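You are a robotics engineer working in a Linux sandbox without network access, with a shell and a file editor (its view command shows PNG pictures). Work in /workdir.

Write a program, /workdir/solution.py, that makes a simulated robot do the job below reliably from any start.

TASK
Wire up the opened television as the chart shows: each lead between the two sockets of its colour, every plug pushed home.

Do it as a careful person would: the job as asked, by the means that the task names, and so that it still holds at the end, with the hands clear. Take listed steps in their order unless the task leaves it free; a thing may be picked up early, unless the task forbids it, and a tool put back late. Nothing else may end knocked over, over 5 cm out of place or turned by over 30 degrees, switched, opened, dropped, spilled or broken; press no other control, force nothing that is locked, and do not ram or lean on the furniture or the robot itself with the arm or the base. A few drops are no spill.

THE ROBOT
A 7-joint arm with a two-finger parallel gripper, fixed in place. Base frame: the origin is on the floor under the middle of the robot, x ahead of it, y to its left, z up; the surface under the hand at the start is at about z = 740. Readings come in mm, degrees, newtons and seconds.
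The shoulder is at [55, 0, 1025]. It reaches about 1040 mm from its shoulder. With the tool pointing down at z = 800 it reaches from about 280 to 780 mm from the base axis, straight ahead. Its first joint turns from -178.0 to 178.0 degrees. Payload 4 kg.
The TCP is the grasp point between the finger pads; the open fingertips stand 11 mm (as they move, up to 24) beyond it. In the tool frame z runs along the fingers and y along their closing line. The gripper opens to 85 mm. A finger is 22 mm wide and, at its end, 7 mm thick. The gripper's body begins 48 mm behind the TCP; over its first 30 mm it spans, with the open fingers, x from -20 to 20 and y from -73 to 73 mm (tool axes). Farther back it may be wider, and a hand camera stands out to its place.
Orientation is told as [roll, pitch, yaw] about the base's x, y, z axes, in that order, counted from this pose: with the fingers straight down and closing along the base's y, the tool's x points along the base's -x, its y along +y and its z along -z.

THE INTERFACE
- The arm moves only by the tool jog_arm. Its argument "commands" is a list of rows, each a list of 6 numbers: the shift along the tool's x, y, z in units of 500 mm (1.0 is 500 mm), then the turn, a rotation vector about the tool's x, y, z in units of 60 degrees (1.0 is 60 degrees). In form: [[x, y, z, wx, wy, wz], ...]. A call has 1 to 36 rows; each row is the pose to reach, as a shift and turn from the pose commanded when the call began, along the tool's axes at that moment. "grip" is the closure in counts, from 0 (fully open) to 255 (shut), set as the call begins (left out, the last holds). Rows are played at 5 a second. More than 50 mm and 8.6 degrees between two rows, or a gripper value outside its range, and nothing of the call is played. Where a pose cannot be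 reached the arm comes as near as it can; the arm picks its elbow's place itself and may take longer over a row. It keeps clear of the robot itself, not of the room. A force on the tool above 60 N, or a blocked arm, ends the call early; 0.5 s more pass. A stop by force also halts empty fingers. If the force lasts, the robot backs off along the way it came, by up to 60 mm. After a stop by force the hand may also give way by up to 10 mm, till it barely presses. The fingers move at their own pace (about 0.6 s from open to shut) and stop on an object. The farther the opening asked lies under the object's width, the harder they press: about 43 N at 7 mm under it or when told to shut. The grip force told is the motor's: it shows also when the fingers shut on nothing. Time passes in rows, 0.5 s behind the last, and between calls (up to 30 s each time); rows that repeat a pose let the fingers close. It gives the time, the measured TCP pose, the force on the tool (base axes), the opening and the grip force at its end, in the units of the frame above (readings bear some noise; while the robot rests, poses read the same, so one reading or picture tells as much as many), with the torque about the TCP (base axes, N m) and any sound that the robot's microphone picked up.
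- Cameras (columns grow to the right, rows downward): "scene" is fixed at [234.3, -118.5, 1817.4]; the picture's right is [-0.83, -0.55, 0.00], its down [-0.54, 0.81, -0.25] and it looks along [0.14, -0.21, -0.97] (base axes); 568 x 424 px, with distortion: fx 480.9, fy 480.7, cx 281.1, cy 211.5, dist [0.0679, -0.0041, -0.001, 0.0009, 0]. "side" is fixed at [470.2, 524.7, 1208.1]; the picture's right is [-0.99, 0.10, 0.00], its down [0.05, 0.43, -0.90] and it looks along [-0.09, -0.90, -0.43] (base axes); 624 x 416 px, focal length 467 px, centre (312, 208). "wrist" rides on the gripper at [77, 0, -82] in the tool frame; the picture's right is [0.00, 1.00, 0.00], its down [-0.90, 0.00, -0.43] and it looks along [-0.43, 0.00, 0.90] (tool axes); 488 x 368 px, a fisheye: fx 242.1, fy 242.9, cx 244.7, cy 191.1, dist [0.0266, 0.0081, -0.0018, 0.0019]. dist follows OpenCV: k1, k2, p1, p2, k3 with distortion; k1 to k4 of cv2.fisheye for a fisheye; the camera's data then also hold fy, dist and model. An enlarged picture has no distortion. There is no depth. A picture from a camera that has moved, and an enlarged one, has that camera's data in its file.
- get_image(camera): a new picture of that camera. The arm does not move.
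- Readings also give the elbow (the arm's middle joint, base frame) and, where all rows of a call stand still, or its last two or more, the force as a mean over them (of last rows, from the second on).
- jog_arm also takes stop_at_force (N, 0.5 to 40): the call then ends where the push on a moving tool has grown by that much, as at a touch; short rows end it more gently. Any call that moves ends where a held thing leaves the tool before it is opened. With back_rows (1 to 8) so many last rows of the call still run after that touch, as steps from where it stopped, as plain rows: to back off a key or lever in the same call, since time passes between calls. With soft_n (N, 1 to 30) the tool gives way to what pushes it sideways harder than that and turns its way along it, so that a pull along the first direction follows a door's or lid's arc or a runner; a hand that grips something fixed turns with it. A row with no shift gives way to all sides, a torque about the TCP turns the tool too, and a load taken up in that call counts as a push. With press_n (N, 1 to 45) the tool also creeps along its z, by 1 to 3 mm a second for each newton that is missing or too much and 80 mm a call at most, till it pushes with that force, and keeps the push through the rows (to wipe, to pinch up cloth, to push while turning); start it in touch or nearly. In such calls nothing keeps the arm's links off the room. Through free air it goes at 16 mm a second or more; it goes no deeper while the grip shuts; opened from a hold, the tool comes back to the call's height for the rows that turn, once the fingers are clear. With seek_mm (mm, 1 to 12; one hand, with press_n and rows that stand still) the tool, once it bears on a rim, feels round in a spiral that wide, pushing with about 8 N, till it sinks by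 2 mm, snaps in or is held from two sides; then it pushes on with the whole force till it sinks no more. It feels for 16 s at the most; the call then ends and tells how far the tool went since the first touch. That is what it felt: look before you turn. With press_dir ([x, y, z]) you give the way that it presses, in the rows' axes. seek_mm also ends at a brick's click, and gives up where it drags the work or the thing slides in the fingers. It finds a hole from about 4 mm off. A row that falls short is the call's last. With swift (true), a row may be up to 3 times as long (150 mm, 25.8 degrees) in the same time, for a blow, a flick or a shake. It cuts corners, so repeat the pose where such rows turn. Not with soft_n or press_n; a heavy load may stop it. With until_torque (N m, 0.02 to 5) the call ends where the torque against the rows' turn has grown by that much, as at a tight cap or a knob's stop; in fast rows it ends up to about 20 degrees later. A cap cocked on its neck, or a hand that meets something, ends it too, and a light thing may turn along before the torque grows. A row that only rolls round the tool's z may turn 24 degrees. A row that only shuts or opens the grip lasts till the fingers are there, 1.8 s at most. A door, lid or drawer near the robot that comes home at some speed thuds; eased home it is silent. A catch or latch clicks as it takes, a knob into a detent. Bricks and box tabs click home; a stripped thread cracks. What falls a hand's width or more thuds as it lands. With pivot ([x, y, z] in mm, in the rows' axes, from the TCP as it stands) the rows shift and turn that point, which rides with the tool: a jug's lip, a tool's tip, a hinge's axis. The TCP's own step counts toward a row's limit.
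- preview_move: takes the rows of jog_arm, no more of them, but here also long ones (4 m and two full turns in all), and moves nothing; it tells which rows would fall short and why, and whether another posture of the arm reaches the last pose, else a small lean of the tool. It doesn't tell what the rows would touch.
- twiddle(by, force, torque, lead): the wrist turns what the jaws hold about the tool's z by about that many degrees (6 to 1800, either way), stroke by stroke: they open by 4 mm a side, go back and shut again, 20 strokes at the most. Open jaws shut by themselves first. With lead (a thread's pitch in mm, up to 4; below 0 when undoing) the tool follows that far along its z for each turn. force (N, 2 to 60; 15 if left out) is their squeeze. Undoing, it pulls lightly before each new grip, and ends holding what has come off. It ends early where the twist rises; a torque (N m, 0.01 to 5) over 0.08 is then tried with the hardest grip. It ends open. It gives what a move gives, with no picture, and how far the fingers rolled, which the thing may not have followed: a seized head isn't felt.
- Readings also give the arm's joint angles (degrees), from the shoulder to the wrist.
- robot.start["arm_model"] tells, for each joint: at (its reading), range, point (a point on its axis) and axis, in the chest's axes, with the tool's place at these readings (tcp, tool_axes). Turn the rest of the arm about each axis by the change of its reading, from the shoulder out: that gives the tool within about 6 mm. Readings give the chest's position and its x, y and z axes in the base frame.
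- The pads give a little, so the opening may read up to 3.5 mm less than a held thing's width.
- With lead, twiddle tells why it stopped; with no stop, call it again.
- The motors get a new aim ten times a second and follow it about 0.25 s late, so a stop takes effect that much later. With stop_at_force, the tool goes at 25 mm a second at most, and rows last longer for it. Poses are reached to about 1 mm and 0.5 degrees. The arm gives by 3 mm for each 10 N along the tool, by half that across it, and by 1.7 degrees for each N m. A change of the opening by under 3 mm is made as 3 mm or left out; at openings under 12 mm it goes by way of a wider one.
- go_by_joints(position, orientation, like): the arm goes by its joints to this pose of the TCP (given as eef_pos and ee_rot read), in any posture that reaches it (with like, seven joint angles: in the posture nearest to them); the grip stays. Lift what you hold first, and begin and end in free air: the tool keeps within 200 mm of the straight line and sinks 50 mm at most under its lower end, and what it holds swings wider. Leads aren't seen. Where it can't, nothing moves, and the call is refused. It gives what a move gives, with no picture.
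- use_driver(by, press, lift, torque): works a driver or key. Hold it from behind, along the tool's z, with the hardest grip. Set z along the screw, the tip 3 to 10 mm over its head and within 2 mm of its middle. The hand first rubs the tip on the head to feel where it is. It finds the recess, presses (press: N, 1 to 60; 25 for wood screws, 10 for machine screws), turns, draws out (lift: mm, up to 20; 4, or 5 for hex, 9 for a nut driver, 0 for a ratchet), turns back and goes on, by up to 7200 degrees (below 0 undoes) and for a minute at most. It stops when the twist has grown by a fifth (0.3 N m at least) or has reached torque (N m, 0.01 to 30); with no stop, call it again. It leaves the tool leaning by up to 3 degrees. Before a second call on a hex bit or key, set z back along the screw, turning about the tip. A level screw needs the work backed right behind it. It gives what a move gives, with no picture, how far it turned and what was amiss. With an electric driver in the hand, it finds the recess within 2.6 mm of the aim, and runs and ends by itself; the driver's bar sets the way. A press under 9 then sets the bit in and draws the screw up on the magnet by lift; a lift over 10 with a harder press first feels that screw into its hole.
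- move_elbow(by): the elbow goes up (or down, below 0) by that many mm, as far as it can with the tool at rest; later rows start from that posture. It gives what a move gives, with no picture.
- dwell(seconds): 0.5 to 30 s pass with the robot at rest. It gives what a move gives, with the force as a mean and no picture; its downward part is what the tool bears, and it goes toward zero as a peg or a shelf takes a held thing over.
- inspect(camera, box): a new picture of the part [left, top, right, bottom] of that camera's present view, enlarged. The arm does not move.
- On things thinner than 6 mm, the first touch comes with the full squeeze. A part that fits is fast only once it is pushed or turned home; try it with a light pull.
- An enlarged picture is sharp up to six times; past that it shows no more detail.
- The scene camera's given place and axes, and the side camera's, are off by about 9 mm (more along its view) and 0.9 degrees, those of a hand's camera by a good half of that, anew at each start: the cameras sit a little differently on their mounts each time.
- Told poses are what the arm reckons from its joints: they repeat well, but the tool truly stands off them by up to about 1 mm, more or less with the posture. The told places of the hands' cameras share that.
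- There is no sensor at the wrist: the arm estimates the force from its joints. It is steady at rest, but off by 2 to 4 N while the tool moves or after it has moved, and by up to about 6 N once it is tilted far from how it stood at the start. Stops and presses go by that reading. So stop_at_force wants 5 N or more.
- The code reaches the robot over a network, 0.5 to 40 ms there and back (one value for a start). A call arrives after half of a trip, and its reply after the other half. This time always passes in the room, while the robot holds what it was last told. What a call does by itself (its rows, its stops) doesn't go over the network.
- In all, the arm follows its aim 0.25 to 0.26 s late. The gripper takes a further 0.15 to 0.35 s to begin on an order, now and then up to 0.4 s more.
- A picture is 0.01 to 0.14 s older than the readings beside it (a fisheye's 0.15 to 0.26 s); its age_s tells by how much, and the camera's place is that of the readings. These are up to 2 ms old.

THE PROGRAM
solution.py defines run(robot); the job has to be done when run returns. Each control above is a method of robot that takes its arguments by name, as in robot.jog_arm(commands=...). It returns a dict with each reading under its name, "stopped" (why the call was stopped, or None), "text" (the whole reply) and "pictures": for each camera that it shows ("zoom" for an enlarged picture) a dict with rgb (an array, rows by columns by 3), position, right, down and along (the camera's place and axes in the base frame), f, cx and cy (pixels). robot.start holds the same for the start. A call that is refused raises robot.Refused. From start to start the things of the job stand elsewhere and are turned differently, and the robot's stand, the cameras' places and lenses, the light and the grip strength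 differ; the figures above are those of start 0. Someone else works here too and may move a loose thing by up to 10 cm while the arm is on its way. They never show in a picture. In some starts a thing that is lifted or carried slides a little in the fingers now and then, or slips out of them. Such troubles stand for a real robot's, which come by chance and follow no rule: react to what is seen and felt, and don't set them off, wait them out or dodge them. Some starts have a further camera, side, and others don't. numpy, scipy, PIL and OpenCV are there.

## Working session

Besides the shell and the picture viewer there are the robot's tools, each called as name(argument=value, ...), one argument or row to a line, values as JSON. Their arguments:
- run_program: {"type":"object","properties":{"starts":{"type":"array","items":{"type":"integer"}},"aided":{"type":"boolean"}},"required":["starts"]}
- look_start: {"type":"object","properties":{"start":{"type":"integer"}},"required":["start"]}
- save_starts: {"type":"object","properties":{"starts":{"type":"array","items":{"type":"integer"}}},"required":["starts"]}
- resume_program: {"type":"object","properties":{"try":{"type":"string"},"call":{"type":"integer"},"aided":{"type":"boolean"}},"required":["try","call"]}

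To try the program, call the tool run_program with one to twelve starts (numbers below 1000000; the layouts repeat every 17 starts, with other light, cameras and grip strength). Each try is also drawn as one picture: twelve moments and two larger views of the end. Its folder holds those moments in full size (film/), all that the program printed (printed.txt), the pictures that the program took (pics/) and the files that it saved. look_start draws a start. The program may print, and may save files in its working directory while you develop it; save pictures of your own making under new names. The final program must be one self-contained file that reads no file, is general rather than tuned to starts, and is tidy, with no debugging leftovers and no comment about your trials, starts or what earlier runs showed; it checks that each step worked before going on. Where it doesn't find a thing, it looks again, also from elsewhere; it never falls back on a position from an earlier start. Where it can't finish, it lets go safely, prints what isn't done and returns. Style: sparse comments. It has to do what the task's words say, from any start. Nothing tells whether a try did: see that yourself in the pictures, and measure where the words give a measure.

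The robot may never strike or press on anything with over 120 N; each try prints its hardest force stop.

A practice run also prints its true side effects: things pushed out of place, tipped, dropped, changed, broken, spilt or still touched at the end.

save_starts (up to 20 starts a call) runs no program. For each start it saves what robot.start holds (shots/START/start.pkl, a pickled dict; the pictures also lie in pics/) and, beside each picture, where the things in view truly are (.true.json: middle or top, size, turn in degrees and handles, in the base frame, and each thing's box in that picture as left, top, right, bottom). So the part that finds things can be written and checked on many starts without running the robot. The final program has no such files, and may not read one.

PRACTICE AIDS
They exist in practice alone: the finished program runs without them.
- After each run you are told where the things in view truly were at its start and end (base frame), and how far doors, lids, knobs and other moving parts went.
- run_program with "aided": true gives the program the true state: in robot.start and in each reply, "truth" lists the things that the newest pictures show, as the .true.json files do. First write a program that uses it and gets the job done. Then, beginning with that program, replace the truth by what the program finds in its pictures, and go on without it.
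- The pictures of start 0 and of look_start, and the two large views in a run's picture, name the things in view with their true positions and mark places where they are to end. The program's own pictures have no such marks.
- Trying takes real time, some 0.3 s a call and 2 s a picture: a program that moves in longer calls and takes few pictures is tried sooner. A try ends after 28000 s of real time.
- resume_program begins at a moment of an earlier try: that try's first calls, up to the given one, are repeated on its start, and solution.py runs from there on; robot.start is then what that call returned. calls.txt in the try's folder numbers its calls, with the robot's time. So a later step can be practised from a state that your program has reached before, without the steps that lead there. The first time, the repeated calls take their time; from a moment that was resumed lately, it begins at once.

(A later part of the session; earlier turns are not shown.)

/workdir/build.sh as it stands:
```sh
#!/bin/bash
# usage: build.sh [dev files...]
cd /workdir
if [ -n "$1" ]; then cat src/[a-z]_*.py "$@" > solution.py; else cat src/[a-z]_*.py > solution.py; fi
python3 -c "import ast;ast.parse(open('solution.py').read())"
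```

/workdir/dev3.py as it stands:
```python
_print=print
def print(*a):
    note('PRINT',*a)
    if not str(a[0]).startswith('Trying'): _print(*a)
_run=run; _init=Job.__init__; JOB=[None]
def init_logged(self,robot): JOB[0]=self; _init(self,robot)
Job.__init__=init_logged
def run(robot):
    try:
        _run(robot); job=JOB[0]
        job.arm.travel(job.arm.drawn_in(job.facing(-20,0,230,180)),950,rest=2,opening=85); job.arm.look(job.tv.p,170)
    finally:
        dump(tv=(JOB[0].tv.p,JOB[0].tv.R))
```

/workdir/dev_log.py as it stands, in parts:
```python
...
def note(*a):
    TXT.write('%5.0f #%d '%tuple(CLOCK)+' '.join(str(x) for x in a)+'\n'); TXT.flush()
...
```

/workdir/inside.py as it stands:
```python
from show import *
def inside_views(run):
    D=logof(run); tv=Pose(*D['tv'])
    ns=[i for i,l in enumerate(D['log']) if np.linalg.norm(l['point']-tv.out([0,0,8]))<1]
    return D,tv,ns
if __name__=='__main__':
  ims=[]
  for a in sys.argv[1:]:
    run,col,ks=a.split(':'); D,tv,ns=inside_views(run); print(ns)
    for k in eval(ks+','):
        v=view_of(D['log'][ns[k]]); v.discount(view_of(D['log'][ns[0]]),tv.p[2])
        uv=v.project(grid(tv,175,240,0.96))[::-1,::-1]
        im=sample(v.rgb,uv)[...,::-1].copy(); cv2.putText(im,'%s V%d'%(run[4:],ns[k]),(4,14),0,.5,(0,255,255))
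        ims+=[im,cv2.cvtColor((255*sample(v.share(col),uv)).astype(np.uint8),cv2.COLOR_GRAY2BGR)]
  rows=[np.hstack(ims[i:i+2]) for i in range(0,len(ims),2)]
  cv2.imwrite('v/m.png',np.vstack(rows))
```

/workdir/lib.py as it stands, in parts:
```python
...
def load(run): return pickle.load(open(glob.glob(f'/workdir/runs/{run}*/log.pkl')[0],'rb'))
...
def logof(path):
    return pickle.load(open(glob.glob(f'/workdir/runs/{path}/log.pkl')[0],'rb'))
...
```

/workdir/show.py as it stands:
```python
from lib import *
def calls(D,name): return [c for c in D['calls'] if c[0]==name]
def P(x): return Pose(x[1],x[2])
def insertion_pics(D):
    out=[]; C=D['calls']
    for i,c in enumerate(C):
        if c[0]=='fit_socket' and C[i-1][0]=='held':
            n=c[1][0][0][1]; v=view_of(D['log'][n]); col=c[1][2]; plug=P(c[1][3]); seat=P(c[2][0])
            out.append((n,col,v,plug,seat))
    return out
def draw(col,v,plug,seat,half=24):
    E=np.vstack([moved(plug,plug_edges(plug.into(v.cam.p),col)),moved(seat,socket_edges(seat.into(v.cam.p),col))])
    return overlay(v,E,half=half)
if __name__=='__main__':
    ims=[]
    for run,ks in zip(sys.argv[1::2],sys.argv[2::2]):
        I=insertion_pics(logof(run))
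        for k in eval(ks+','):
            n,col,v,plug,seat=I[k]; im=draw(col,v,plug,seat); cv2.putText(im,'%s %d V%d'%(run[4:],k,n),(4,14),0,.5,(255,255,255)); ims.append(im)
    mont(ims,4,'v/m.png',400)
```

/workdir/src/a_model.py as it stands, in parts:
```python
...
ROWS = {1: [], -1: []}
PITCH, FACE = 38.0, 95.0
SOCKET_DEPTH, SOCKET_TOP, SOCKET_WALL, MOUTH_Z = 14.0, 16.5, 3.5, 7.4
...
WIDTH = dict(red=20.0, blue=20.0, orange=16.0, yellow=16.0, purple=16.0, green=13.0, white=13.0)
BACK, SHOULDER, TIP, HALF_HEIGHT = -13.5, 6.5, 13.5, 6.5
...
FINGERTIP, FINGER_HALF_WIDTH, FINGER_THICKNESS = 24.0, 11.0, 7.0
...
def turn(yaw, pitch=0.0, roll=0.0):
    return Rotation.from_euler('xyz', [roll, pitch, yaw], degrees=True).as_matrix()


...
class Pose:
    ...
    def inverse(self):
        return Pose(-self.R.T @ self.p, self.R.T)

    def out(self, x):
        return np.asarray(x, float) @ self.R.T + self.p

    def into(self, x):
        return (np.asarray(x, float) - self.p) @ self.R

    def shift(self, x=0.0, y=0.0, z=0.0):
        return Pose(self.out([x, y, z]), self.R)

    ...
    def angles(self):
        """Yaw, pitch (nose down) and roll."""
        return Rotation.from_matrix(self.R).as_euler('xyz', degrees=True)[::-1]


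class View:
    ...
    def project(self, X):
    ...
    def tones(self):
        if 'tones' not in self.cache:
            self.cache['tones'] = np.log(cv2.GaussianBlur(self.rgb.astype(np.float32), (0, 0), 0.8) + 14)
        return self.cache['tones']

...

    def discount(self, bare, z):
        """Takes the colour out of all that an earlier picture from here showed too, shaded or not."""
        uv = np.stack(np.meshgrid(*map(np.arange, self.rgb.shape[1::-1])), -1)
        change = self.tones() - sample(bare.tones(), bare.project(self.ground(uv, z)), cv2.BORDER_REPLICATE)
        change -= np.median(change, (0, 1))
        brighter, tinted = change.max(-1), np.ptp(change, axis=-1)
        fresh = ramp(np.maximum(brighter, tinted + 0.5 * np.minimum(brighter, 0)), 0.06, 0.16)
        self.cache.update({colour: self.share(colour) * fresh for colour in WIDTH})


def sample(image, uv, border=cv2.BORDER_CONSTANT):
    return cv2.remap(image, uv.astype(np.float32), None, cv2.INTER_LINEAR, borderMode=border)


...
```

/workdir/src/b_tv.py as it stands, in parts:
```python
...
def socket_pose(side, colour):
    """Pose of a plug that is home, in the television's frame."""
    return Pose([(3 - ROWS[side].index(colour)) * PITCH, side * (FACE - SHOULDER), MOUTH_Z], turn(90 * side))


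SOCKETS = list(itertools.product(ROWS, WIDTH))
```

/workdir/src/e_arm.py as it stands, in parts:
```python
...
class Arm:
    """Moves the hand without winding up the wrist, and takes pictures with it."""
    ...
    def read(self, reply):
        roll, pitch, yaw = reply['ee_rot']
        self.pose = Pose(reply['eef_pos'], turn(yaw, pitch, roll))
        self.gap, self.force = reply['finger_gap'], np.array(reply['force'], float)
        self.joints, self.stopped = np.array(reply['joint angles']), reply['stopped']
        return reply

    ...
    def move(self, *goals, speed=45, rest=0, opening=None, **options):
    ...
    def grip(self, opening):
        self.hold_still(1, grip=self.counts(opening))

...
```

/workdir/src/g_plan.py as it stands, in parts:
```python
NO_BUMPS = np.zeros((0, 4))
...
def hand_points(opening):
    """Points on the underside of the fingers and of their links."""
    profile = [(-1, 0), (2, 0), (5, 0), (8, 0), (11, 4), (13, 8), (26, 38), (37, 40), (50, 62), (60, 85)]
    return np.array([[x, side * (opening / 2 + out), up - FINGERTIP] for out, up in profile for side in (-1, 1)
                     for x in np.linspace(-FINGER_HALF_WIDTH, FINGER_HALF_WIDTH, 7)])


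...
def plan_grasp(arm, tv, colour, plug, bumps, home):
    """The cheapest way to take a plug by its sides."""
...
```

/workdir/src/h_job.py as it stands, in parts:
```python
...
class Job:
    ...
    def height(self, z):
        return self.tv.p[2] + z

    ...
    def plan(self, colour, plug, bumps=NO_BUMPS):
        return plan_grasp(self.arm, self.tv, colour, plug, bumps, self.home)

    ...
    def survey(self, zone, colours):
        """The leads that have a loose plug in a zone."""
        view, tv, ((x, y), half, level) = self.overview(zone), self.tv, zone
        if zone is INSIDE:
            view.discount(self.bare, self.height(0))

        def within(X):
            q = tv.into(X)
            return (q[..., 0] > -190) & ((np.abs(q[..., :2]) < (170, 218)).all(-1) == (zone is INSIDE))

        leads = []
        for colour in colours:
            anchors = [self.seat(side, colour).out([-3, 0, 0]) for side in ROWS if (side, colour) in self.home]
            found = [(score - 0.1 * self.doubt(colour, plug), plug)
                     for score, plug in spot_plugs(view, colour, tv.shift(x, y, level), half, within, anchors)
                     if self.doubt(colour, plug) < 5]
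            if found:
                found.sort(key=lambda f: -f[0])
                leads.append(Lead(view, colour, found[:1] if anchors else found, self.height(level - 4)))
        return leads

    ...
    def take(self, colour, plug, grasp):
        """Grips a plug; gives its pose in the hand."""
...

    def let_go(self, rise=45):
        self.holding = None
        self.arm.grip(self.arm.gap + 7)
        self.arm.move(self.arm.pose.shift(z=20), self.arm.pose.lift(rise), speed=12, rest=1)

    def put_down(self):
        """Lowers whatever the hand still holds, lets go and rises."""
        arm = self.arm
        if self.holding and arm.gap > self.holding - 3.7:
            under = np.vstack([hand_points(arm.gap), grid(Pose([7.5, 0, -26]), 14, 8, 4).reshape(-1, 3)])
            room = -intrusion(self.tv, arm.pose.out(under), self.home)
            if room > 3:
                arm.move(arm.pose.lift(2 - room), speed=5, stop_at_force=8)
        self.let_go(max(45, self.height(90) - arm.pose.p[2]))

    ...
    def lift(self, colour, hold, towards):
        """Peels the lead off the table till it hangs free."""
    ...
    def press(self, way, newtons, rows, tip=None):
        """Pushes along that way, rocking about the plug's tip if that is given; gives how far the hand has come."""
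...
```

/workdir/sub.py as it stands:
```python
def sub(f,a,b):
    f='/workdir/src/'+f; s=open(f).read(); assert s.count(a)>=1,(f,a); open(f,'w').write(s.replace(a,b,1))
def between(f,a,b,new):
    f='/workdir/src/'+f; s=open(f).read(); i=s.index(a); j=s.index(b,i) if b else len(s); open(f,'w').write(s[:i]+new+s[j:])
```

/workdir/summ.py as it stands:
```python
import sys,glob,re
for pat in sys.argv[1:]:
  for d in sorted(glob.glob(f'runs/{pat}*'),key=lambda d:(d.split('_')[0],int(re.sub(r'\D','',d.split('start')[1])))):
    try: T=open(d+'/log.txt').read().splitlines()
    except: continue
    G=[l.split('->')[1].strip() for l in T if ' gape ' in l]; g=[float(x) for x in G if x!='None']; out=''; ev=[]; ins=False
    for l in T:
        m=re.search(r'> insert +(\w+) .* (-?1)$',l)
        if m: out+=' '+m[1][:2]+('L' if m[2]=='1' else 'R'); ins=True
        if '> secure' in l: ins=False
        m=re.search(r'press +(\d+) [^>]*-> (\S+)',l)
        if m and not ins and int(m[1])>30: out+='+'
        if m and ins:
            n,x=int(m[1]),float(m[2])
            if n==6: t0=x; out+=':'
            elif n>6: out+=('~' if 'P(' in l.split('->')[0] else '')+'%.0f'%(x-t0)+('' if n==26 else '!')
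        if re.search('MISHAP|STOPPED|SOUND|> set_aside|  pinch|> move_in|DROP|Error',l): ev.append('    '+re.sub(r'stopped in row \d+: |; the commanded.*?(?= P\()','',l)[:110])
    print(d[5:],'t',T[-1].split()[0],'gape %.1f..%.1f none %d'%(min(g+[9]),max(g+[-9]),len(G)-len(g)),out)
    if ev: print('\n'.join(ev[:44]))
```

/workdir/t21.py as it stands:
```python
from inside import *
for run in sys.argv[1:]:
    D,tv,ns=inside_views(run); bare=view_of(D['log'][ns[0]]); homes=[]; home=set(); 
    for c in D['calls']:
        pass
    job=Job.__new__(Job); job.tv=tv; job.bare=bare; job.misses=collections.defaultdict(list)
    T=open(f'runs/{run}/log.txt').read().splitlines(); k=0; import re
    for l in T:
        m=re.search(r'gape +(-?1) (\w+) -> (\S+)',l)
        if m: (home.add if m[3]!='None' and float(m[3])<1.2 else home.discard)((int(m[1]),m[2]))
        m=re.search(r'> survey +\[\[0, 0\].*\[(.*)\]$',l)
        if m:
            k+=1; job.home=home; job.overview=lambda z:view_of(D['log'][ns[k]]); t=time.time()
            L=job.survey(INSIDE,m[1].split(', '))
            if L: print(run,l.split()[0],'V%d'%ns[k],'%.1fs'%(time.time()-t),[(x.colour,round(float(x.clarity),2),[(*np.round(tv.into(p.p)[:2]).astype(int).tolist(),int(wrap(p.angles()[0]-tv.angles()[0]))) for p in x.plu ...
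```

View /workdir/v/m.png

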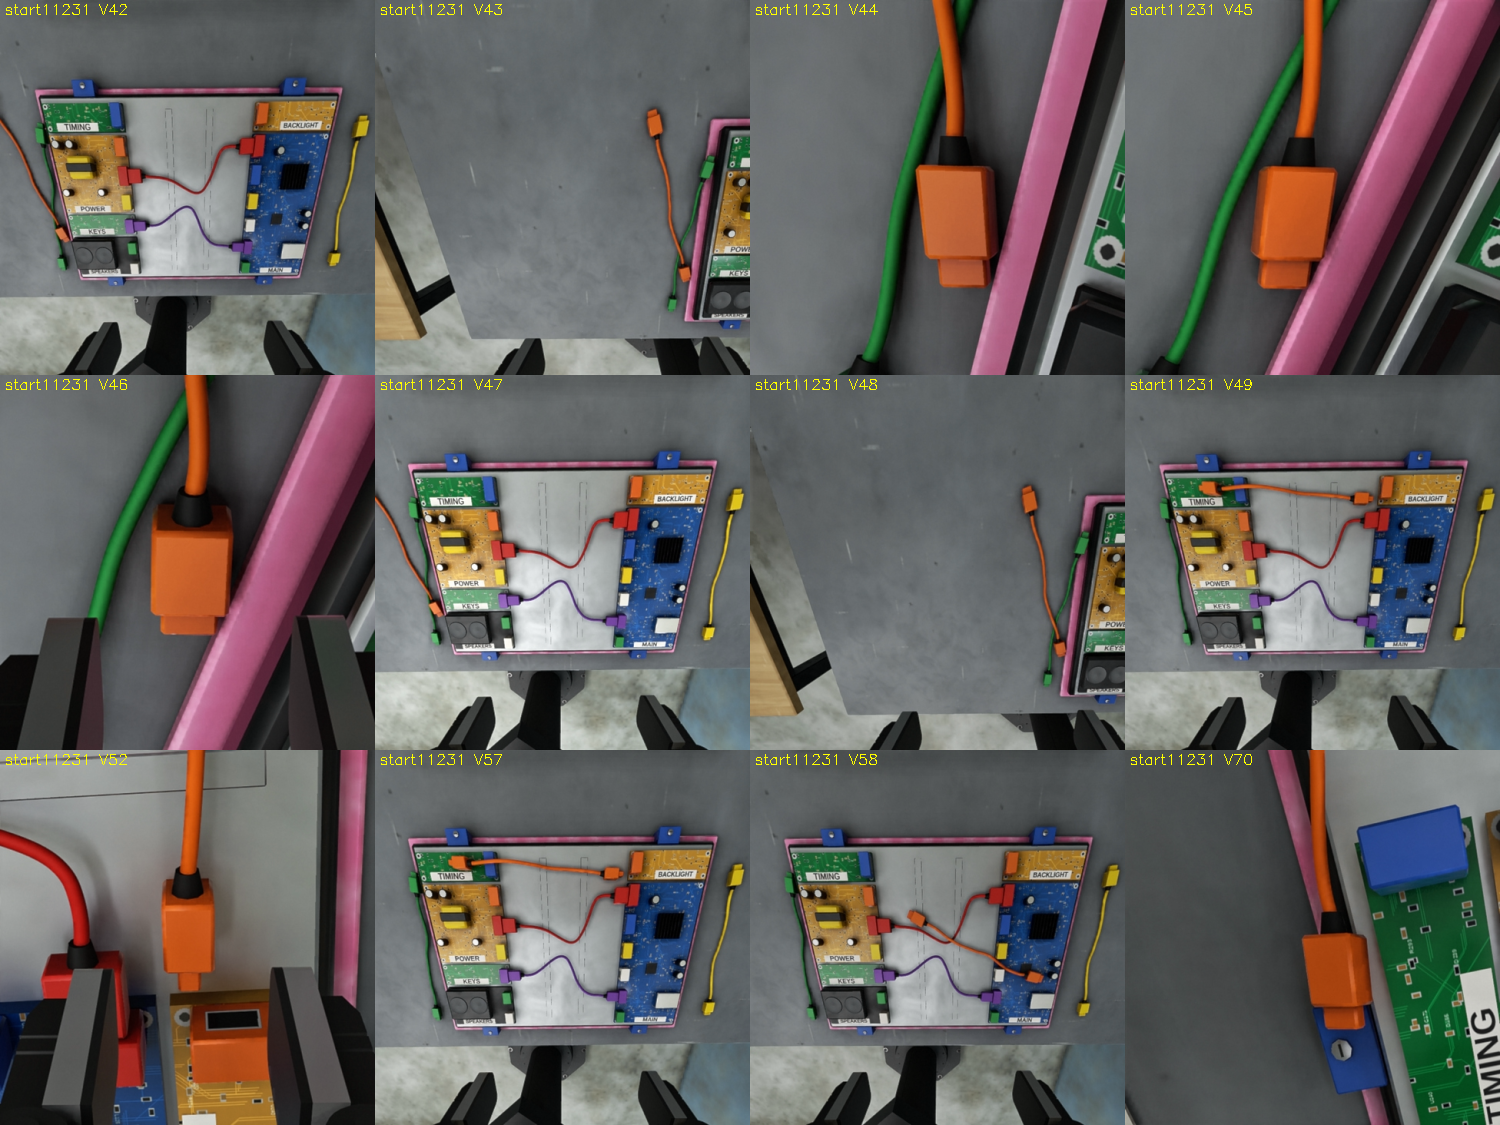

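```bash
cd /workdir; cat dev_x.py | cut -c1-250 | head -30; sed -n 185,198p runs/027_start11231/calls.txt | cut -c1-160
```

```text
class Arm2(Arm):
    def __init__(self, robot):
        self.robot=robot; self.read(robot.start)
    def leaned(self,p): return p
    def path(self,a,b,speed):
        d=a.inverse()*b; v=np.r_[d.p,Rotation.from_matrix(d.R).as_rotvec(degrees=True)]
        n=max(1,int(np.ceil(np.linalg.norm(d.p)/speed)))
        return [a.nudge(v*(k+1)/n) for k in range(n)]
np.set_printoptions(precision=1,suppress=True)
def run(robot):
    arm=Arm2(robot); P0=arm.pose
    def press(n,rows,**k):
        r=arm.hold_still(rows,press_n=n,press_dir=[-1.0,0,0],**k); return P0.into(arm.pose.p),r
    tip=Pose([7.2+13.5,0,-23.1])
    for pitch,dz in ((0,0),(-2,0),(2,0),(-4,0),(0,1),(0,-1),(0,0),(-2,1),(-2,-1),(4,0),(-1,0)):
        G=P0*tip*Pose([0,0,dz],turn(0,pitch))*tip.inverse()
        arm.move(G.shift(-3),speed=4,rest=2); arm.move(G,speed=4,rest=2); out=''
        for n,rows in ((6,5),(14,4),(20,5),(26,6),(2,4)):
            press(n,rows); q=P0.inverse()*arm.pose*tip; out+=' | %.1f %.1f p%.1f'%(q.p[0]-tip.p[0],q.p[2]-tip.p[2],q.angles()[1])
        f=[]
        for k in range(8):
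            arm.move(arm.pose.shift(-2),speed=1,rest=1); f.append(int(arm.force@P0.R[:,0]))
            if (P0.inverse()*arm.pose*tip).p[0]-tip.p[0]<-1: break
        print(pitch,dz,out,arm.gap,f)
185 293.9 s jog_arm
186 295.2 s jog_arm
187 296.2 s jog_arm
188 300.4 s jog_arm
189 302.8 s jog_arm
190 306.9 s jog_arm
191 310.3 s jog_arm
192 311.8 s jog_arm
193 312.9 s jog_arm
194 315.2 s jog_arm
195 319.7 s jog_arm
196 321.4 s move_elbow
197 321.5 s inspect
198 325.2 s jog_arm
```

```bash
cd /workdir; python3 - <<'EOF'
from sub import *
sub('g_plan.py','''    profile = [(-1, 0), (2, 0), (5, 0), (8, 0), (11, 4), (13, 8), (26, 38), (37, 40), (50, 62), (60, 85)]
    return np.array([[x, side * (opening / 2 + out), up - FINGERTIP] for out, up in profile for side in (-1, 1)
''','''    outs = (-1, 2, 5, 8, 11, 13, 15, 17, 20, 23, 26, 31, 37, 43, 50, 60)
    profile = zip(outs, np.interp(outs, (8, 11, 13, 26, 37, 50, 60), (0, 4, 8, 38, 40, 62, 85)))
    return np.array([[x, side * (opening / 2 + out), up - FINGERTIP] for out, up in profile for side in (-1, 1)
''')
between('h_job.py',"    def let_go","    def put_down",'''    def let_go(self, rise=45):
        """Opens and withdraws; a hand that leans far is set upright first, or a cord would stay on its finger."""
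        arm, self.holding = self.arm, None
        arm.grip(arm.gap + 7)
        if arm.pose.R[2, 2] < 0.75:
            arm.move(Pose(arm.pose.out([0, 0, 8 - FINGERTIP]), turn(arm.pose.angles()[0])).lift(FINGERTIP), speed=12)
        arm.move(arm.pose.shift(z=20), arm.pose.lift(rise), speed=12, rest=1)

''')
EOF
python3 - <<'EOF'
from show import *
D=logof('027_start11231'); tv=D['tv']
open('dev_pull.py','w').write('''
ROWS.update(%r)
np.set_printoptions(precision=1,suppress=True)
class Arm2(Arm):
    def __init__(self, robot): self.robot=robot
    def leaned(self,p): return p
    def excess(self,p,margin=0): return 0.0
    shoulder=np.array([55.,0,1025]); wrist=250
def run(robot):
    job=Job.__new__(Job); arm=job.arm=Arm2(robot); arm.read(robot.jog_arm(commands=[[0.0]*6]))
    job.tv=Pose(%r,%r); job.home=set(SOCKETS); job.misses=collections.defaultdict(list)
    for side,colour in ((-1,'orange'),(1,'orange'),(1,'yellow'),(-1,'purple')):
        seat=job.seat(side,colour); hold=job.take(colour,seat,job.plan(colour,seat)); P0=arm.pose; f=[]
        for k in range(14):
            arm.move(P0.shift(-1.0*(k+1)),speed=1,rest=2); f.append((round(float(P0.into(arm.pose.p)[0]),1),int(arm.force@P0.R[:,0])))
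            if k>2 and abs(f[-1][1])<3: break
        print(side,colour,f); job.let_go()
'''%(dict(ROWS),tv[0].tolist(),tv[1].tolist()))
EOF
./build.sh dev_pull.py
```

```text
(no output)
```

resume_program(
  try="027_start11231",
  call=523,
)

```text
start 11231: the program crashed; ended at 777 s after 1 calls; force stops 0; side effects: none; picture: runs/028_start11231/film.png
truly, at the start (base frame, mm): red lead middle [600.0, -375.0, 745.0]; red plug middle [543.0, -281.0, 747.0], turned 31.0 degrees; red plug middle [657.0, -470.0, 746.0], turned -148.0 degrees; green lead middle [522.0, -313.0, 745.0]; green plug middle [452.0, -228.0, 746.0], turned 42.0 degrees; green plug middle [586.0, -402.0, 755.0], turned -147.0 degrees; orange lead middle [579.0, -333.0, 744.0]; orange plug middle [481.0, -282.0, 747.0], turned 63.0 degrees; orange plug middle [677.0, -385.0, 746.0], turned -118.0 degrees; purple lead middle [691.0, -161.0, 743.0]; purple plug middle [590.0, -116.0, 746.0], turned 66.0 degrees; purple plug middle [791.0, -206.0, 746.0], turned -114.0 degrees; yellow lead middle [153.0, -691.0, 743.0]; yellow plug middle [68.0, -619.0, 746.0], turned 50.0 degrees; yellow plug middle [237.0, -762.0, 746.0], turned -130.0 degrees; blue lead middle [142.0, -814.0, 744.0]
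truly, at the end (base frame, mm): red lead middle [376.0, -527.0, 777.0]; red plug middle [345.0, -611.0, 784.0], turned 135.0 degrees; red plug middle [443.0, -459.0, 785.0], turned -45.0 degrees; green lead middle [289.0, -431.0, 777.0]; green plug middle [362.0, -379.0, 784.0], turned -44.0 degrees; green plug middle [211.0, -477.0, 784.0], turned 135.0 degrees; orange lead middle [432.0, -571.0, 780.0]; orange plug middle [372.0, -638.0, 784.0], turned -46.0 degrees; orange plug middle [470.0, -486.0, 784.0], turned 135.0 degrees; purple lead middle [324.0, -468.0, 777.0]; purple plug middle [389.0, -406.0, 784.0], turned -44.0 degrees; purple plug middle [238.0, -504.0, 784.0], turned 135.0 degrees; yellow lead middle [344.0, -494.0, 777.0]; yellow plug middle [416.0, -432.0, 784.0], turned -45.0 degrees; yellow plug middle [291.0, -557.0, 784.0], turned 135.0 degrees; blue lead middle [408.0, -548.0, 779.0]
Traceback (most recent call last):
  File "solution.py", line 1423, in run
    seat=job.seat(side,colour); hold=job.take(colour,seat,job.plan(colour,seat)); P0=arm.pose; f=[]
                                     ~~~~~~~~^^^^^^^^^^^^^^^^^^^^^^^^^^^^^^^^^^^
  File "solution.py", line 1085, in take
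    raise Mishap('there is no room for the fingers beside the %s plug' % colour)
<run_path>.Mishap: there is no room for the fingers beside the orange plug
```

```bash
cd /workdir; sed -i 's/        seat=job.seat(side,colour); hold=/        job.home=set(SOCKETS)-{(side,colour)}; seat=job.seat(side,colour); hold=/' dev_pull.py; ./build.sh dev_pull.py
```

```text
(no output)
```

resume_program(
  try="027_start11231",
  call=523,
)

```text
start 11231: the program crashed; ended at 783 s after 5 calls; force stops 0; side effects: none; picture: runs/029_start11231/film.png
truly, at the start (base frame, mm): red lead middle [600.0, -375.0, 745.0]; red plug middle [543.0, -281.0, 747.0], turned 31.0 degrees; red plug middle [657.0, -470.0, 746.0], turned -148.0 degrees; green lead middle [522.0, -313.0, 745.0]; green plug middle [452.0, -228.0, 746.0], turned 42.0 degrees; green plug middle [586.0, -402.0, 755.0], turned -147.0 degrees; orange lead middle [579.0, -333.0, 744.0]; orange plug middle [481.0, -282.0, 747.0], turned 63.0 degrees; orange plug middle [677.0, -385.0, 746.0], turned -118.0 degrees; purple lead middle [691.0, -161.0, 743.0]; purple plug middle [590.0, -116.0, 746.0], turned 66.0 degrees; purple plug middle [791.0, -206.0, 746.0], turned -114.0 degrees; yellow lead middle [153.0, -691.0, 743.0]; yellow plug middle [68.0, -619.0, 746.0], turned 50.0 degrees; yellow plug middle [237.0, -762.0, 746.0], turned -130.0 degrees; blue lead middle [142.0, -814.0, 744.0]
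truly, at the end (base frame, mm): red lead middle [376.0, -527.0, 777.0]; red plug middle [345.0, -611.0, 784.0], turned 135.0 degrees; red plug middle [443.0, -459.0, 785.0], turned -45.0 degrees; green lead middle [289.0, -431.0, 777.0]; green plug middle [362.0, -379.0, 784.0], turned -44.0 degrees; green plug middle [211.0, -477.0, 784.0], turned 135.0 degrees; orange lead middle [432.0, -571.0, 780.0]; orange plug middle [372.0, -638.0, 784.0], turned -46.0 degrees; orange plug middle [470.0, -486.0, 784.0], turned 135.0 degrees; purple lead middle [324.0, -468.0, 777.0]; purple plug middle [389.0, -406.0, 784.0], turned -44.0 degrees; purple plug middle [238.0, -504.0, 784.0], turned 135.0 degrees; yellow lead middle [344.0, -494.0, 777.0]; yellow plug middle [416.0, -432.0, 784.0], turned -45.0 degrees; yellow plug middle [291.0, -557.0, 784.0], turned 135.0 degrees; blue lead middle [408.0, -548.0, 779.0]
Traceback (most recent call last):
  File "solution.py", line 1423, in run
    job.home=set(SOCKETS)-{(side,colour)}; seat=job.seat(side,colour); hold=job.take(colour,seat,job.plan(colour,seat)); P0=arm.pose; f=[]
                                                                            ~~~~~~~~^^^^^^^^^^^^^^^^^^^^^^^^^^^^^^^^^^^
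  File "solution.py", line 1086, in take
    arm.travel(grasp.hand.shift(z=28), self.height(60), speed=25, opening=grasp.opening)
    ~~~~~~~~~~^^^^^^^^^^^^^^^^^^^^^^^^^^^^^^^^^^^^^^^^^^^^^^^^^^^^^^^^^^^^^^^^^^^^^^^^^^
  File "solution.py", line 791, in travel
    raise Mishap('the hand cannot get to %s' % np.round(goal.p))
<run_path>.Mishap: the hand cannot get to [ 383. -637.  832.]
```

```bash
cd /workdir; ls shots | head -30 | tr '\n' ' '; python3 - <<'EOF'
from show import *
class R: start=pickle.load(open('shots/11/start.pkl','rb'))
a=Arm(R); print(a.shoulder,a.span,a.wrist)
s=open('dev_pull.py').read()
i=s.index('    def leaned'); j=s.index('def run')
open('dev_pull.py','w').write(s[:i]+'    shoulder=np.array(%r); span=%r; wrist=%r\n'%(a.shoulder.tolist(),tuple(map(float,a.span)),float(a.wrist))+s[j:])
EOF
./build.sh dev_pull.py
```

```text
0 1 10 11 12 13 14 15 16 2 3 4 5 6 7 8 9 [  59.9    0.  1024.7] (np.float64(246.2436011318498), np.float64(727.1581804406112)) 309.50085621852486
```

resume_program(
  try="027_start11231",
  call=523,
)

```text
start 11231: the program ran to its end; ended at 849 s after 43 calls; force stops 0; side effects: none; picture: runs/030_start11231/film.png
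truly, at the start (base frame, mm): red lead middle [600.0, -375.0, 745.0]; red plug middle [543.0, -281.0, 747.0], turned 31.0 degrees; red plug middle [657.0, -470.0, 746.0], turned -148.0 degrees; green lead middle [522.0, -313.0, 745.0]; green plug middle [452.0, -228.0, 746.0], turned 42.0 degrees; green plug middle [586.0, -402.0, 755.0], turned -147.0 degrees; orange lead middle [579.0, -333.0, 744.0]; orange plug middle [481.0, -282.0, 747.0], turned 63.0 degrees; orange plug middle [677.0, -385.0, 746.0], turned -118.0 degrees; purple lead middle [691.0, -161.0, 743.0]; purple plug middle [590.0, -116.0, 746.0], turned 66.0 degrees; purple plug middle [791.0, -206.0, 746.0], turned -114.0 degrees; yellow lead middle [153.0, -691.0, 743.0]; yellow plug middle [68.0, -619.0, 746.0], turned 50.0 degrees; yellow plug middle [237.0, -762.0, 746.0], turned -130.0 degrees; blue lead middle [142.0, -814.0, 744.0]
truly, at the end (base frame, mm): red lead middle [376.0, -527.0, 777.0]; red plug middle [345.0, -611.0, 784.0], turned 135.0 degrees; red plug middle [443.0, -459.0, 785.0], turned -45.0 degrees; green lead middle [289.0, -431.0, 777.0]; green plug middle [362.0, -379.0, 784.0], turned -44.0 degrees; green plug middle [211.0, -477.0, 784.0], turned 135.0 degrees; orange lead middle [446.0, -579.0, 774.0]; orange plug middle [379.0, -634.0, 778.0], turned -71.0 degrees; orange plug middle [454.0, -482.0, 777.0], turned 176.0 degrees; purple lead middle [323.0, -468.0, 776.0]; purple plug middle [389.0, -406.0, 784.0], turned -44.0 degrees; purple plug middle [227.0, -487.0, 779.0], turned 107.0 degrees; yellow lead middle [344.0, -498.0, 777.0]; yellow plug middle [413.0, -439.0, 784.0], turned -30.0 degrees; yellow plug middle [291.0, -557.0, 784.0], turned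 135.0 degrees; blue lead middle [408.0, -548.0, 778.0]
-1 orange [(-0.1, 3), (-0.2, 5), (-0.3, 8), (-0.2, 11), (-19.2, -1)]
1 orange [(-0.1, 2), (-0.2, 5), (-0.3, 6), (-0.3, 10), (-14.6, 0)]
1 yellow [(-0.1, 2), (-0.1, 4), (-0.1, 8), (-0.1, 11), (-17.9, 0)]
-1 purple [(-0.1, 2), (-0.1, 4), (-0.1, 7), (-2.0, 10), (-12.0, 1)]
```

```bash
cd /workdir; cat > dev_pullall.py <<'EOF'
_run2=run
def run(robot):
    _run2(robot); job=JOB[0]; arm=job.arm
    for side,colour in sorted(job.home,key=lambda s:tuple(socket_pose(*s).p[1::-1])):
        job.home.discard((side,colour)); seat=job.seat(side,colour); f=[]
        try: job.take(colour,seat,job.plan(colour,seat))
        except Mishap as e: _print(e); job.put_down(); continue
        P0=arm.pose
        for k in range(14):
            arm.move(P0.shift(-1.0*(k+1)),speed=1,rest=2); x=float(P0.into(arm.pose.p)[0]); f.append(int(arm.force@P0.R[:,0]))
            if x<-2.5: break
        note('PULL',side,colour,f,round(x,1))
        arm.move(P0.shift(-2),speed=2,rest=1,stop_at_force=25); job.press(seat.R[:,0],26,6); job.press(seat.R[:,0],2,4); job.let_go(); job.home.add((side,colour))
EOF
./build.sh dev_log.py dev3.py dev_pullall.py
```

```text
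(no output)
```

run_program(
  starts=[11231,13273],
)

```text
start 11231: the program ran to its end; ended at 956 s after 638 calls; force stops 0; side effects: none; picture: runs/031_start11231/film.png
truly, at the start (base frame, mm): red lead middle [600.0, -375.0, 745.0]; red plug middle [543.0, -281.0, 747.0], turned 31.0 degrees; red plug middle [657.0, -470.0, 746.0], turned -148.0 degrees; green lead middle [522.0, -313.0, 745.0]; green plug middle [452.0, -228.0, 746.0], turned 42.0 degrees; green plug middle [586.0, -402.0, 755.0], turned -147.0 degrees; orange lead middle [579.0, -333.0, 744.0]; orange plug middle [481.0, -282.0, 747.0], turned 63.0 degrees; orange plug middle [677.0, -385.0, 746.0], turned -118.0 degrees; purple lead middle [691.0, -161.0, 743.0]; purple plug middle [590.0, -116.0, 746.0], turned 66.0 degrees; purple plug middle [791.0, -206.0, 746.0], turned -114.0 degrees; yellow lead middle [153.0, -691.0, 743.0]; yellow plug middle [68.0, -619.0, 746.0], turned 50.0 degrees; yellow plug middle [237.0, -762.0, 746.0], turned -130.0 degrees; blue lead middle [142.0, -814.0, 744.0]
truly, at the end (base frame, mm): red lead middle [376.0, -525.0, 778.0]; red plug middle [347.0, -608.0, 785.0], turned 138.0 degrees; red plug middle [443.0, -459.0, 785.0], turned -46.0 degrees; green lead middle [288.0, -430.0, 777.0]; green plug middle [363.0, -379.0, 785.0], turned -45.0 degrees; green plug middle [211.0, -477.0, 785.0], turned 136.0 degrees; orange lead middle [447.0, -572.0, 776.0]; orange plug middle [470.0, -486.0, 785.0], turned -45.0 degrees; orange plug middle [380.0, -637.0, 783.0], turned 110.0 degrees; purple lead middle [324.0, -466.0, 778.0]; purple plug middle [389.0, -405.0, 785.0], turned -44.0 degrees; purple plug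 middle [238.0, -504.0, 784.0], turned 135.0 degrees; yellow lead middle [335.0, -484.0, 779.0]; yellow plug middle [416.0, -432.0, 785.0], turned -46.0 degrees; yellow plug middle [293.0, -549.0, 785.0], turned 159.0 degrees; blue lead middle [405.0, -544.0, 777.0]

start 13273: the program ran to its end; ended at 877 s after 602 calls; force stops 0; side effects: none; picture: runs/031_start13273/film.png
truly, at the start (base frame, mm): red lead middle [604.0, -101.0, 744.0]; red plug middle [524.0, -26.0, 750.0], turned 52.0 degrees; red plug middle [671.0, -188.0, 746.0], turned -146.0 degrees; green lead middle [558.0, -56.0, 745.0]; green plug middle [468.0, 9.0, 746.0], turned 50.0 degrees; green plug middle [655.0, -106.0, 747.0], turned -111.0 degrees; orange lead middle [714.0, -89.0, 743.0]; orange plug middle [623.0, -26.0, 746.0], turned 55.0 degrees; orange plug middle [804.0, -153.0, 746.0], turned -125.0 degrees; purple lead middle [651.0, 48.0, 743.0]; purple plug middle [543.0, 70.0, 746.0], turned 78.0 degrees; purple plug middle [759.0, 26.0, 746.0], turned -102.0 degrees; yellow lead middle [258.0, -556.0, 743.0]; yellow plug middle [171.0, -487.0, 746.0], turned 49.0 degrees; yellow plug middle [343.0, -626.0, 746.0], turned -132.0 degrees; blue lead middle [206.0, -552.0, 743.0]
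truly, at the end (base frame, mm): red lead middle [415.0, -327.0, 780.0]; red plug middle [348.0, -397.0, 785.0], turned 134.0 degrees; red plug middle [443.0, -247.0, 785.0], turned -45.0 degrees; green lead middle [296.0, -230.0, 777.0]; green plug middle [362.0, -167.0, 784.0], turned -45.0 degrees; green plug middle [211.0, -265.0, 785.0], turned 134.0 degrees; orange lead middle [403.0, -343.0, 777.0]; orange plug middle [372.0, -426.0, 785.0], turned 135.0 degrees; orange plug middle [470.0, -274.0, 785.0], turned -46.0 degrees; purple lead middle [323.0, -256.0, 777.0]; purple plug middle [389.0, -193.0, 784.0], turned -45.0 degrees; purple plug middle [237.0, -292.0, 784.0], turned 135.0 degrees; yellow lead middle [370.0, -295.0, 778.0]; yellow plug middle [416.0, -220.0, 785.0], turned -45.0 degrees; yellow plug middle [291.0, -346.0, 784.0], turned 135.0 degrees; blue lead middle [408.0, -337.0, 779.0]
```

```bash
cd /workdir; python3 summ.py 031 | cut -c1-200; grep -h PULL runs/031*/log.txt | cut -c11-100
```

```text
031_start11231 t 953 gape -0.3..0.8 none 0  puL:2~2:7 puR:6 reR:6 reL:4~8 grL:6 grR:6 orR:7 orL:7 yeL:7 yeR:2~7 blL:7 blR:1~7 whL:6 whR:7
      138 #93 MISHAP measure the blue plug is not where it was seen gap 32.0
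      242 #162 MISHAP take the fingers did not close on the orange plug gap 0.0
      754 #515 MISHAP take there is no room for the fingers beside the blue plug gap 22.9
031_start13273 t 873 gape -0.6..0.4 none 0  orR:5~7 orL:7 puL:7 puR:6 reR:1~7 reL:6 grL:6 grR:7 blL:6 blR:6 yeL:7 yeR:7 whL:7 whR:6
      698 #487 MISHAP take there is no room for the fingers beside the blue plug gap 22.7
 PULL -1 green [3, 6, 8, 14, 1] -14.4
 PULL -1 purple [2, 3, 7, 12, 1] -14.5
 PULL -1 white [0, 1, 5, 10, -1] -18.0
 PULL -1 yellow [2, 5, 8, 12, 1] -15.5
 PULL -1 red [2, 4, 7, 11, 16, 20, 25] -2.5
 PULL -1 orange [0, 3, 6, 11, 0] -14.6
 PULL 1 white [2, 4, 8, 13, 1] -14.8
 PULL 1 green [0, 2, 6, 8, 0] -12.9
 PULL 1 purple [1, 4, 7, 11, 0] -14.4
 PULL 1 yellow [0, 2, 6, 9, 12] -2.9
 PULL 1 red [0, 2, 5, 8, 13, 0] -20.0
 PULL 1 orange [2, 4, 5, 10, 15, 0] -19.9
 PULL 1 blue [1, 3, 5, 9, 11] -3.1
 PULL -1 green [3, 6, 12, 1] -9.8
 PULL -1 purple [1, 7, 12, 0] -9.6
 PULL -1 white [3, 5, 10, 0] -10.0
 PULL -1 yellow [1, 2, 6, 10, 1] -11.7
 PULL -1 red [3, 5, 8, 11] -2.7
 PULL -1 orange [0, 5, 8, 9, 0] -12.5
 PULL 1 white [1, 3, 10, 1] -9.4
 PULL 1 green [0, 4, 10, 0] -9.3
 PULL 1 purple [0, 2, 7, 11, 0] -12.0
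 PULL 1 yellow [1, 4, 8, 14, 0] -14.4
 PULL 1 red [0, 2, 6, 8, 0] -12.5
 PULL 1 orange [0, 2, 7, 8] -2.7
 PULL 1 blue [2, 3, 7, 9, 0] -12.3
```

```bash
cd /workdir; python3 - <<'EOF'
from sub import *
between('g_plan.py',"        x, half = socket_pose(side, colour).p[0], WIDTH","    x0, x1, y0, y1, top",'''        x, solids = socket_pose(side, colour).p[0], [(SOCKET_WALL, SOCKET_DEPTH, SOCKET_TOP)]
        if (side, colour) in home:
            solids.append((0, BACK - SHOULDER, MOUTH_Z + HALF_HEIGHT))
        for wall, depth, top in solids:
            half = WIDTH[colour] / 2 + wall
            boxes.append((x - half, x + half, *sorted((side * FACE, side * (FACE + depth))), top))
''')
EOF
awk '($1>=120 && $1<=150)||($1>=222 && $1<=268)' runs/031_start11231/log.txt | grep -v "fit_\|press\|> survey\|survey ->" | cut -c1-250; python3 - <<'EOF'
from show import *
D=logof('031_start11231')
print([(i,l['tag']) for i,l in enumerate(D['log']) if 24<i<60 and l['tag'] in('survey','measure')])
class R: start=pickle.load(open('shots/11/start.pkl','rb'))
a=Arm(R); tv=Pose(*D['tv'])
for s,c in SOCKETS:
    g=plan_grasp(a,tv,c,tv*socket_pose(s,c),NO_BUMPS,set(SOCKETS)-{(s,c)}); print(s,c,'%.1f'%g.cost,g.opening,(g.hand.inverse()*tv*socket_pose(s,c)).p,end=' | ')
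EOF
```

```text
  124 #83 > secure  -1 purple
  125 #85    gape  -1 purple -> 0.23 
  129 #87 > begin  [L(blue cov0.0 cl0.77 [[248.0, -654.0], [294.0, -584.0]])]
  129 #87 > measure  blue P(247.70 -653.55 783.85|176.0 0.0 0.0) 20
  138 #93 MISHAP measure the blue plug is not where it was seen gap 32.0
  138 #93 PRINT Trying again: the blue plug is not where it was seen
  138 #93 > put_down 
  148 #99 > begin  [L(red cov0.0 cl2.08 [[657.0, -467.0], [543.0, -281.0]]), L(orange cov1.0 cl1.88 [[676.0, -383.0], [483.0, -282.0]]), L(green cov1.0 cl1.95 [[585.0, -402.0], [452.0, -228.0]])]
  148 #99 > measure  red P(543.39 -280.55 746.37|120.0 0.0 0.0) 12
  222 #149    gape  1 red -> 0.19 
  229 #153 > begin  [L(orange cov0.0 cl1.98 [[676.0, -384.0], [483.0, -282.0]]), L(green cov1.0 cl1.98 [[585.0, -402.0], [453.0, -229.0]])]
  229 #153 > measure  orange P(482.93 -281.68 746.37|148.0 0.0 0.0) 12
  236 #159    measure -> P(481.69 -281.21 746.38|152.5 2.3 -0.8) 
  236 #159 > take  orange P(481.69 -281.21 746.38|152.5 2.3 -0.8) G(26.8 P(490.76 -277.70 773.47|152.5 2.3 15.2) o21)
  242 #162 MISHAP take the fingers did not close on the orange plug gap 0.0
  242 #162 PRINT Trying again: the fingers did not close on the orange plug
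  242 #162 > put_down 
  252 #168 > begin  [L(green cov1.0 cl1.97 [[585.0, -402.0], [453.0, -229.0]]), L(orange cov0.0 cl1.74 [[677.0, -384.0], [484.0, -283.0]])]
  252 #168 > measure  green P(453.17 -228.69 746.37|134.0 0.0 0.0) 12
  259 #174    measure -> P(452.23 -227.45 746.23|132.0 0.3 0.6) 
  259 #174 > take  green P(452.23 -227.45 746.23|132.0 0.3 0.6) G(0.4 P(457.32 -232.83 765.26|132.0 0.3 0.6) o21)
  265 #177    take -> P(7.62 0.00 -19.31|0.0 -0.2 0.0) F[-0.5 -1.6 -0.4] gap 12.7 P(457.30 -232.90 765.60|131.8 0.5 0.4) j3 12
  265 #178    held  green P(7.62 0.00 -19.31|0.0 -0.2 0.0) -> P(7.52 -0.09 -19.39|0.0 -0.0 0.0) 
  265 #178 > lift  green P(7.52 -0.09 -19.39|0.0 -0.0 0.0) [ 584.9  -402.48  746.36]
[(28, 'survey'), (29, 'measure'), (30, 'measure'), (31, 'measure'), (32, 'survey'), (33, 'survey'), (34, 'measure'), (35, 'measure'), (36, 'measure'), (41, 'measure'), (42, 'measure'), (43, 'measure'), (48, 'survey'), (49, 'survey'), (50, 'measure'), (51, 'measure'), (52, 'measure'), (53, 'survey'), (54, 'survey'), (55, 'measure'), (56, 'measure'), (57, 'measure')]
1 red 0.4 28.0 [  7.5    0.   -19.08] | 1 blue 0.4 28.0 [  7.5   -0.   -19.08] | 1 orange 0.4 24.0 [  7.5   -0.   -19.08] | 1 yellow 0.4 24.0 [  7.5   -0.   -19.08] | 1 purple 0.1 28.0 [  7.5   -0.   -19.08] | 1 green 0.0 25.0 [  7.5  -0.  -19. ] | 1 white 0.0 25.0 [  7.5  -0.  -19. ] | -1 red 1.2 25.0 [  7.5   -0.   -19.08] | -1 blue 1.2 25.0 [  7.5    0.   -19.08] | -1 orange 0.7 24.0 [  7.5    0.   -19.08] | -1 yellow 0.5 28.0 [  7.5    0.   -19.08] | -1 purple 0.5 28.0 [  7.5  -0.  -19. ] | -1 green 0.6 25.0 [  7.5   0.  -19. ] | -1 white 0.4 25.0 [  7.5   0.  -19. ] | 
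```

```bash
cd /workdir; python3 inside.py 031_start11231:blue:0,1,2
```

```text
[9, 10, 28, 32, 48, 53, 69, 84, 101, 117]
```

View /workdir/v/m.png

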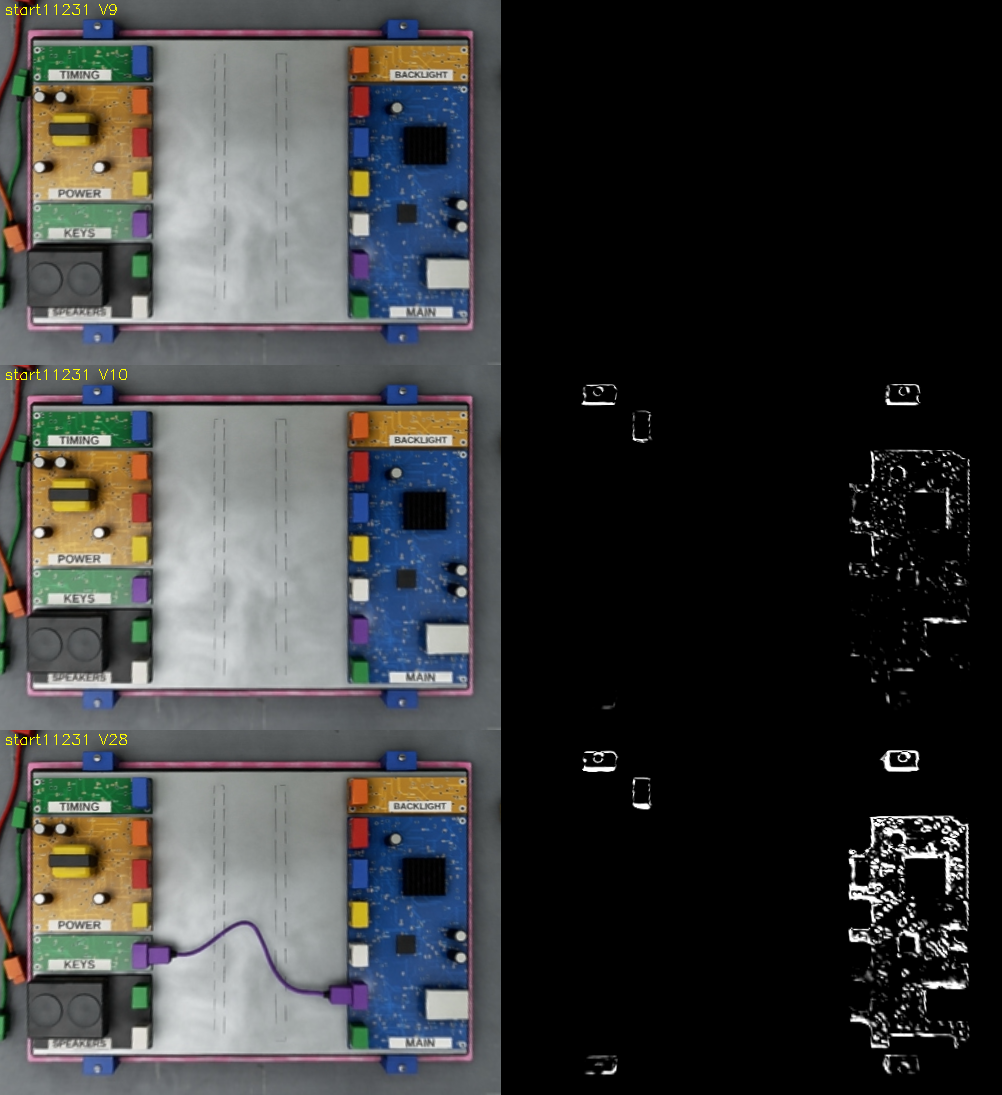

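```bash
cd /workdir; python3 - <<'EOF'
from sub import *
between('a_model.py',"    def discount","        brighter, tinted",'''    def discount(self, bare, tv):
        """Takes the colour out of all that an earlier picture from here showed too, shaded or not."""
        ground = self.ground(np.stack(np.meshgrid(*map(np.arange, self.rgb.shape[1::-1])), -1), tv.p[2])
        before = sample(bare.tones(), bare.project(ground), cv2.BORDER_REPLICATE)
        boards = (np.abs(tv.into(ground)[..., :2]) < (135, 210)).all(-1).astype(np.uint8)
        with contextlib.suppress(cv2.error):
            _, warp = cv2.findTransformECC(self.tones().mean(-1), before.mean(-1), np.eye(2, 3, dtype=np.float32),
                                           cv2.MOTION_AFFINE, (cv2.TERM_CRITERIA_COUNT, 12, 0), boards, 5)
            before = cv2.warpAffine(before, warp, before.shape[1::-1], flags=cv2.INTER_LINEAR | cv2.WARP_INVERSE_MAP,
                                    borderMode=cv2.BORDER_REPLICATE)
        change = self.tones() - before
        change -= np.median(change, (0, 1))
''')
sub('h_job.py',"view.discount(self.bare, self.height(0))","view.discount(self.bare, tv)")
EOF
sed -i 's/,tv.p\[2\])/,tv)/' inside.py; time python3 inside.py 031_start11231:blue:2,9 025_start3:blue:12; python3 t21.py 031_start11231 025_start3 | cut -c1-150 | head -50 | tail -22
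```

```text
[9, 10, 28, 32, 48, 53, 69, 84, 101, 117]
[9, 10, 15, 20, 36, 41, 57, 73, 85, 93, 106, 107, 111, 115, 119, 120, 121, 122, 128, 132, 136, 137, 149, 157, 162, 202, 206]
031_start11231 323 V69 0.5s [('orange', 1.67, [(15, -78, -68), (-55, 132, 100)])]
025_start3 383 V85 0.3s [('green', 1.35, [(-81, -135, -91)])]
025_start3 492 V106 0.3s [('blue', 1.45, [(115, -135, -91)])]
025_start3 508 V107 0.4s [('blue', 1.45, [(120, -134, -91)])]
025_start3 541 V111 0.3s [('blue', 0.68, [(149, -95, -31)])]
025_start3 556 V115 0.3s [('blue', 0.66, [(149, -95, -31)])]
025_start3 571 V119 0.3s [('blue', 0.68, [(149, -94, -31)])]
025_start3 587 V120 0.3s [('blue', 0.67, [(149, -95, -31)])]
025_start3 603 V121 0.3s [('blue', 0.67, [(149, -95, -31)])]
025_start3 619 V122 0.3s [('blue', 0.68, [(149, -94, -31)])]
025_start3 639 V128 0.3s [('blue', 0.69, [(149, -94, -31)])]
025_start3 655 V132 0.3s [('blue', 0.68, [(149, -94, -31)])]
025_start3 671 V136 0.3s [('blue', 0.71, [(149, -95, -38)])]
025_start3 745 V149 0.5s [('yellow', 1.32, [(-2, -135, -91)])]
025_start3 947 V202 0.3s [('blue', 1.38, [(143, 83, 42)])]
025_start3 963 V206 0.4s [('blue', 1.37, [(143, 83, 42)])]
real	0m1.307s
user	0m1.436s
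sys	0m0.113s
```

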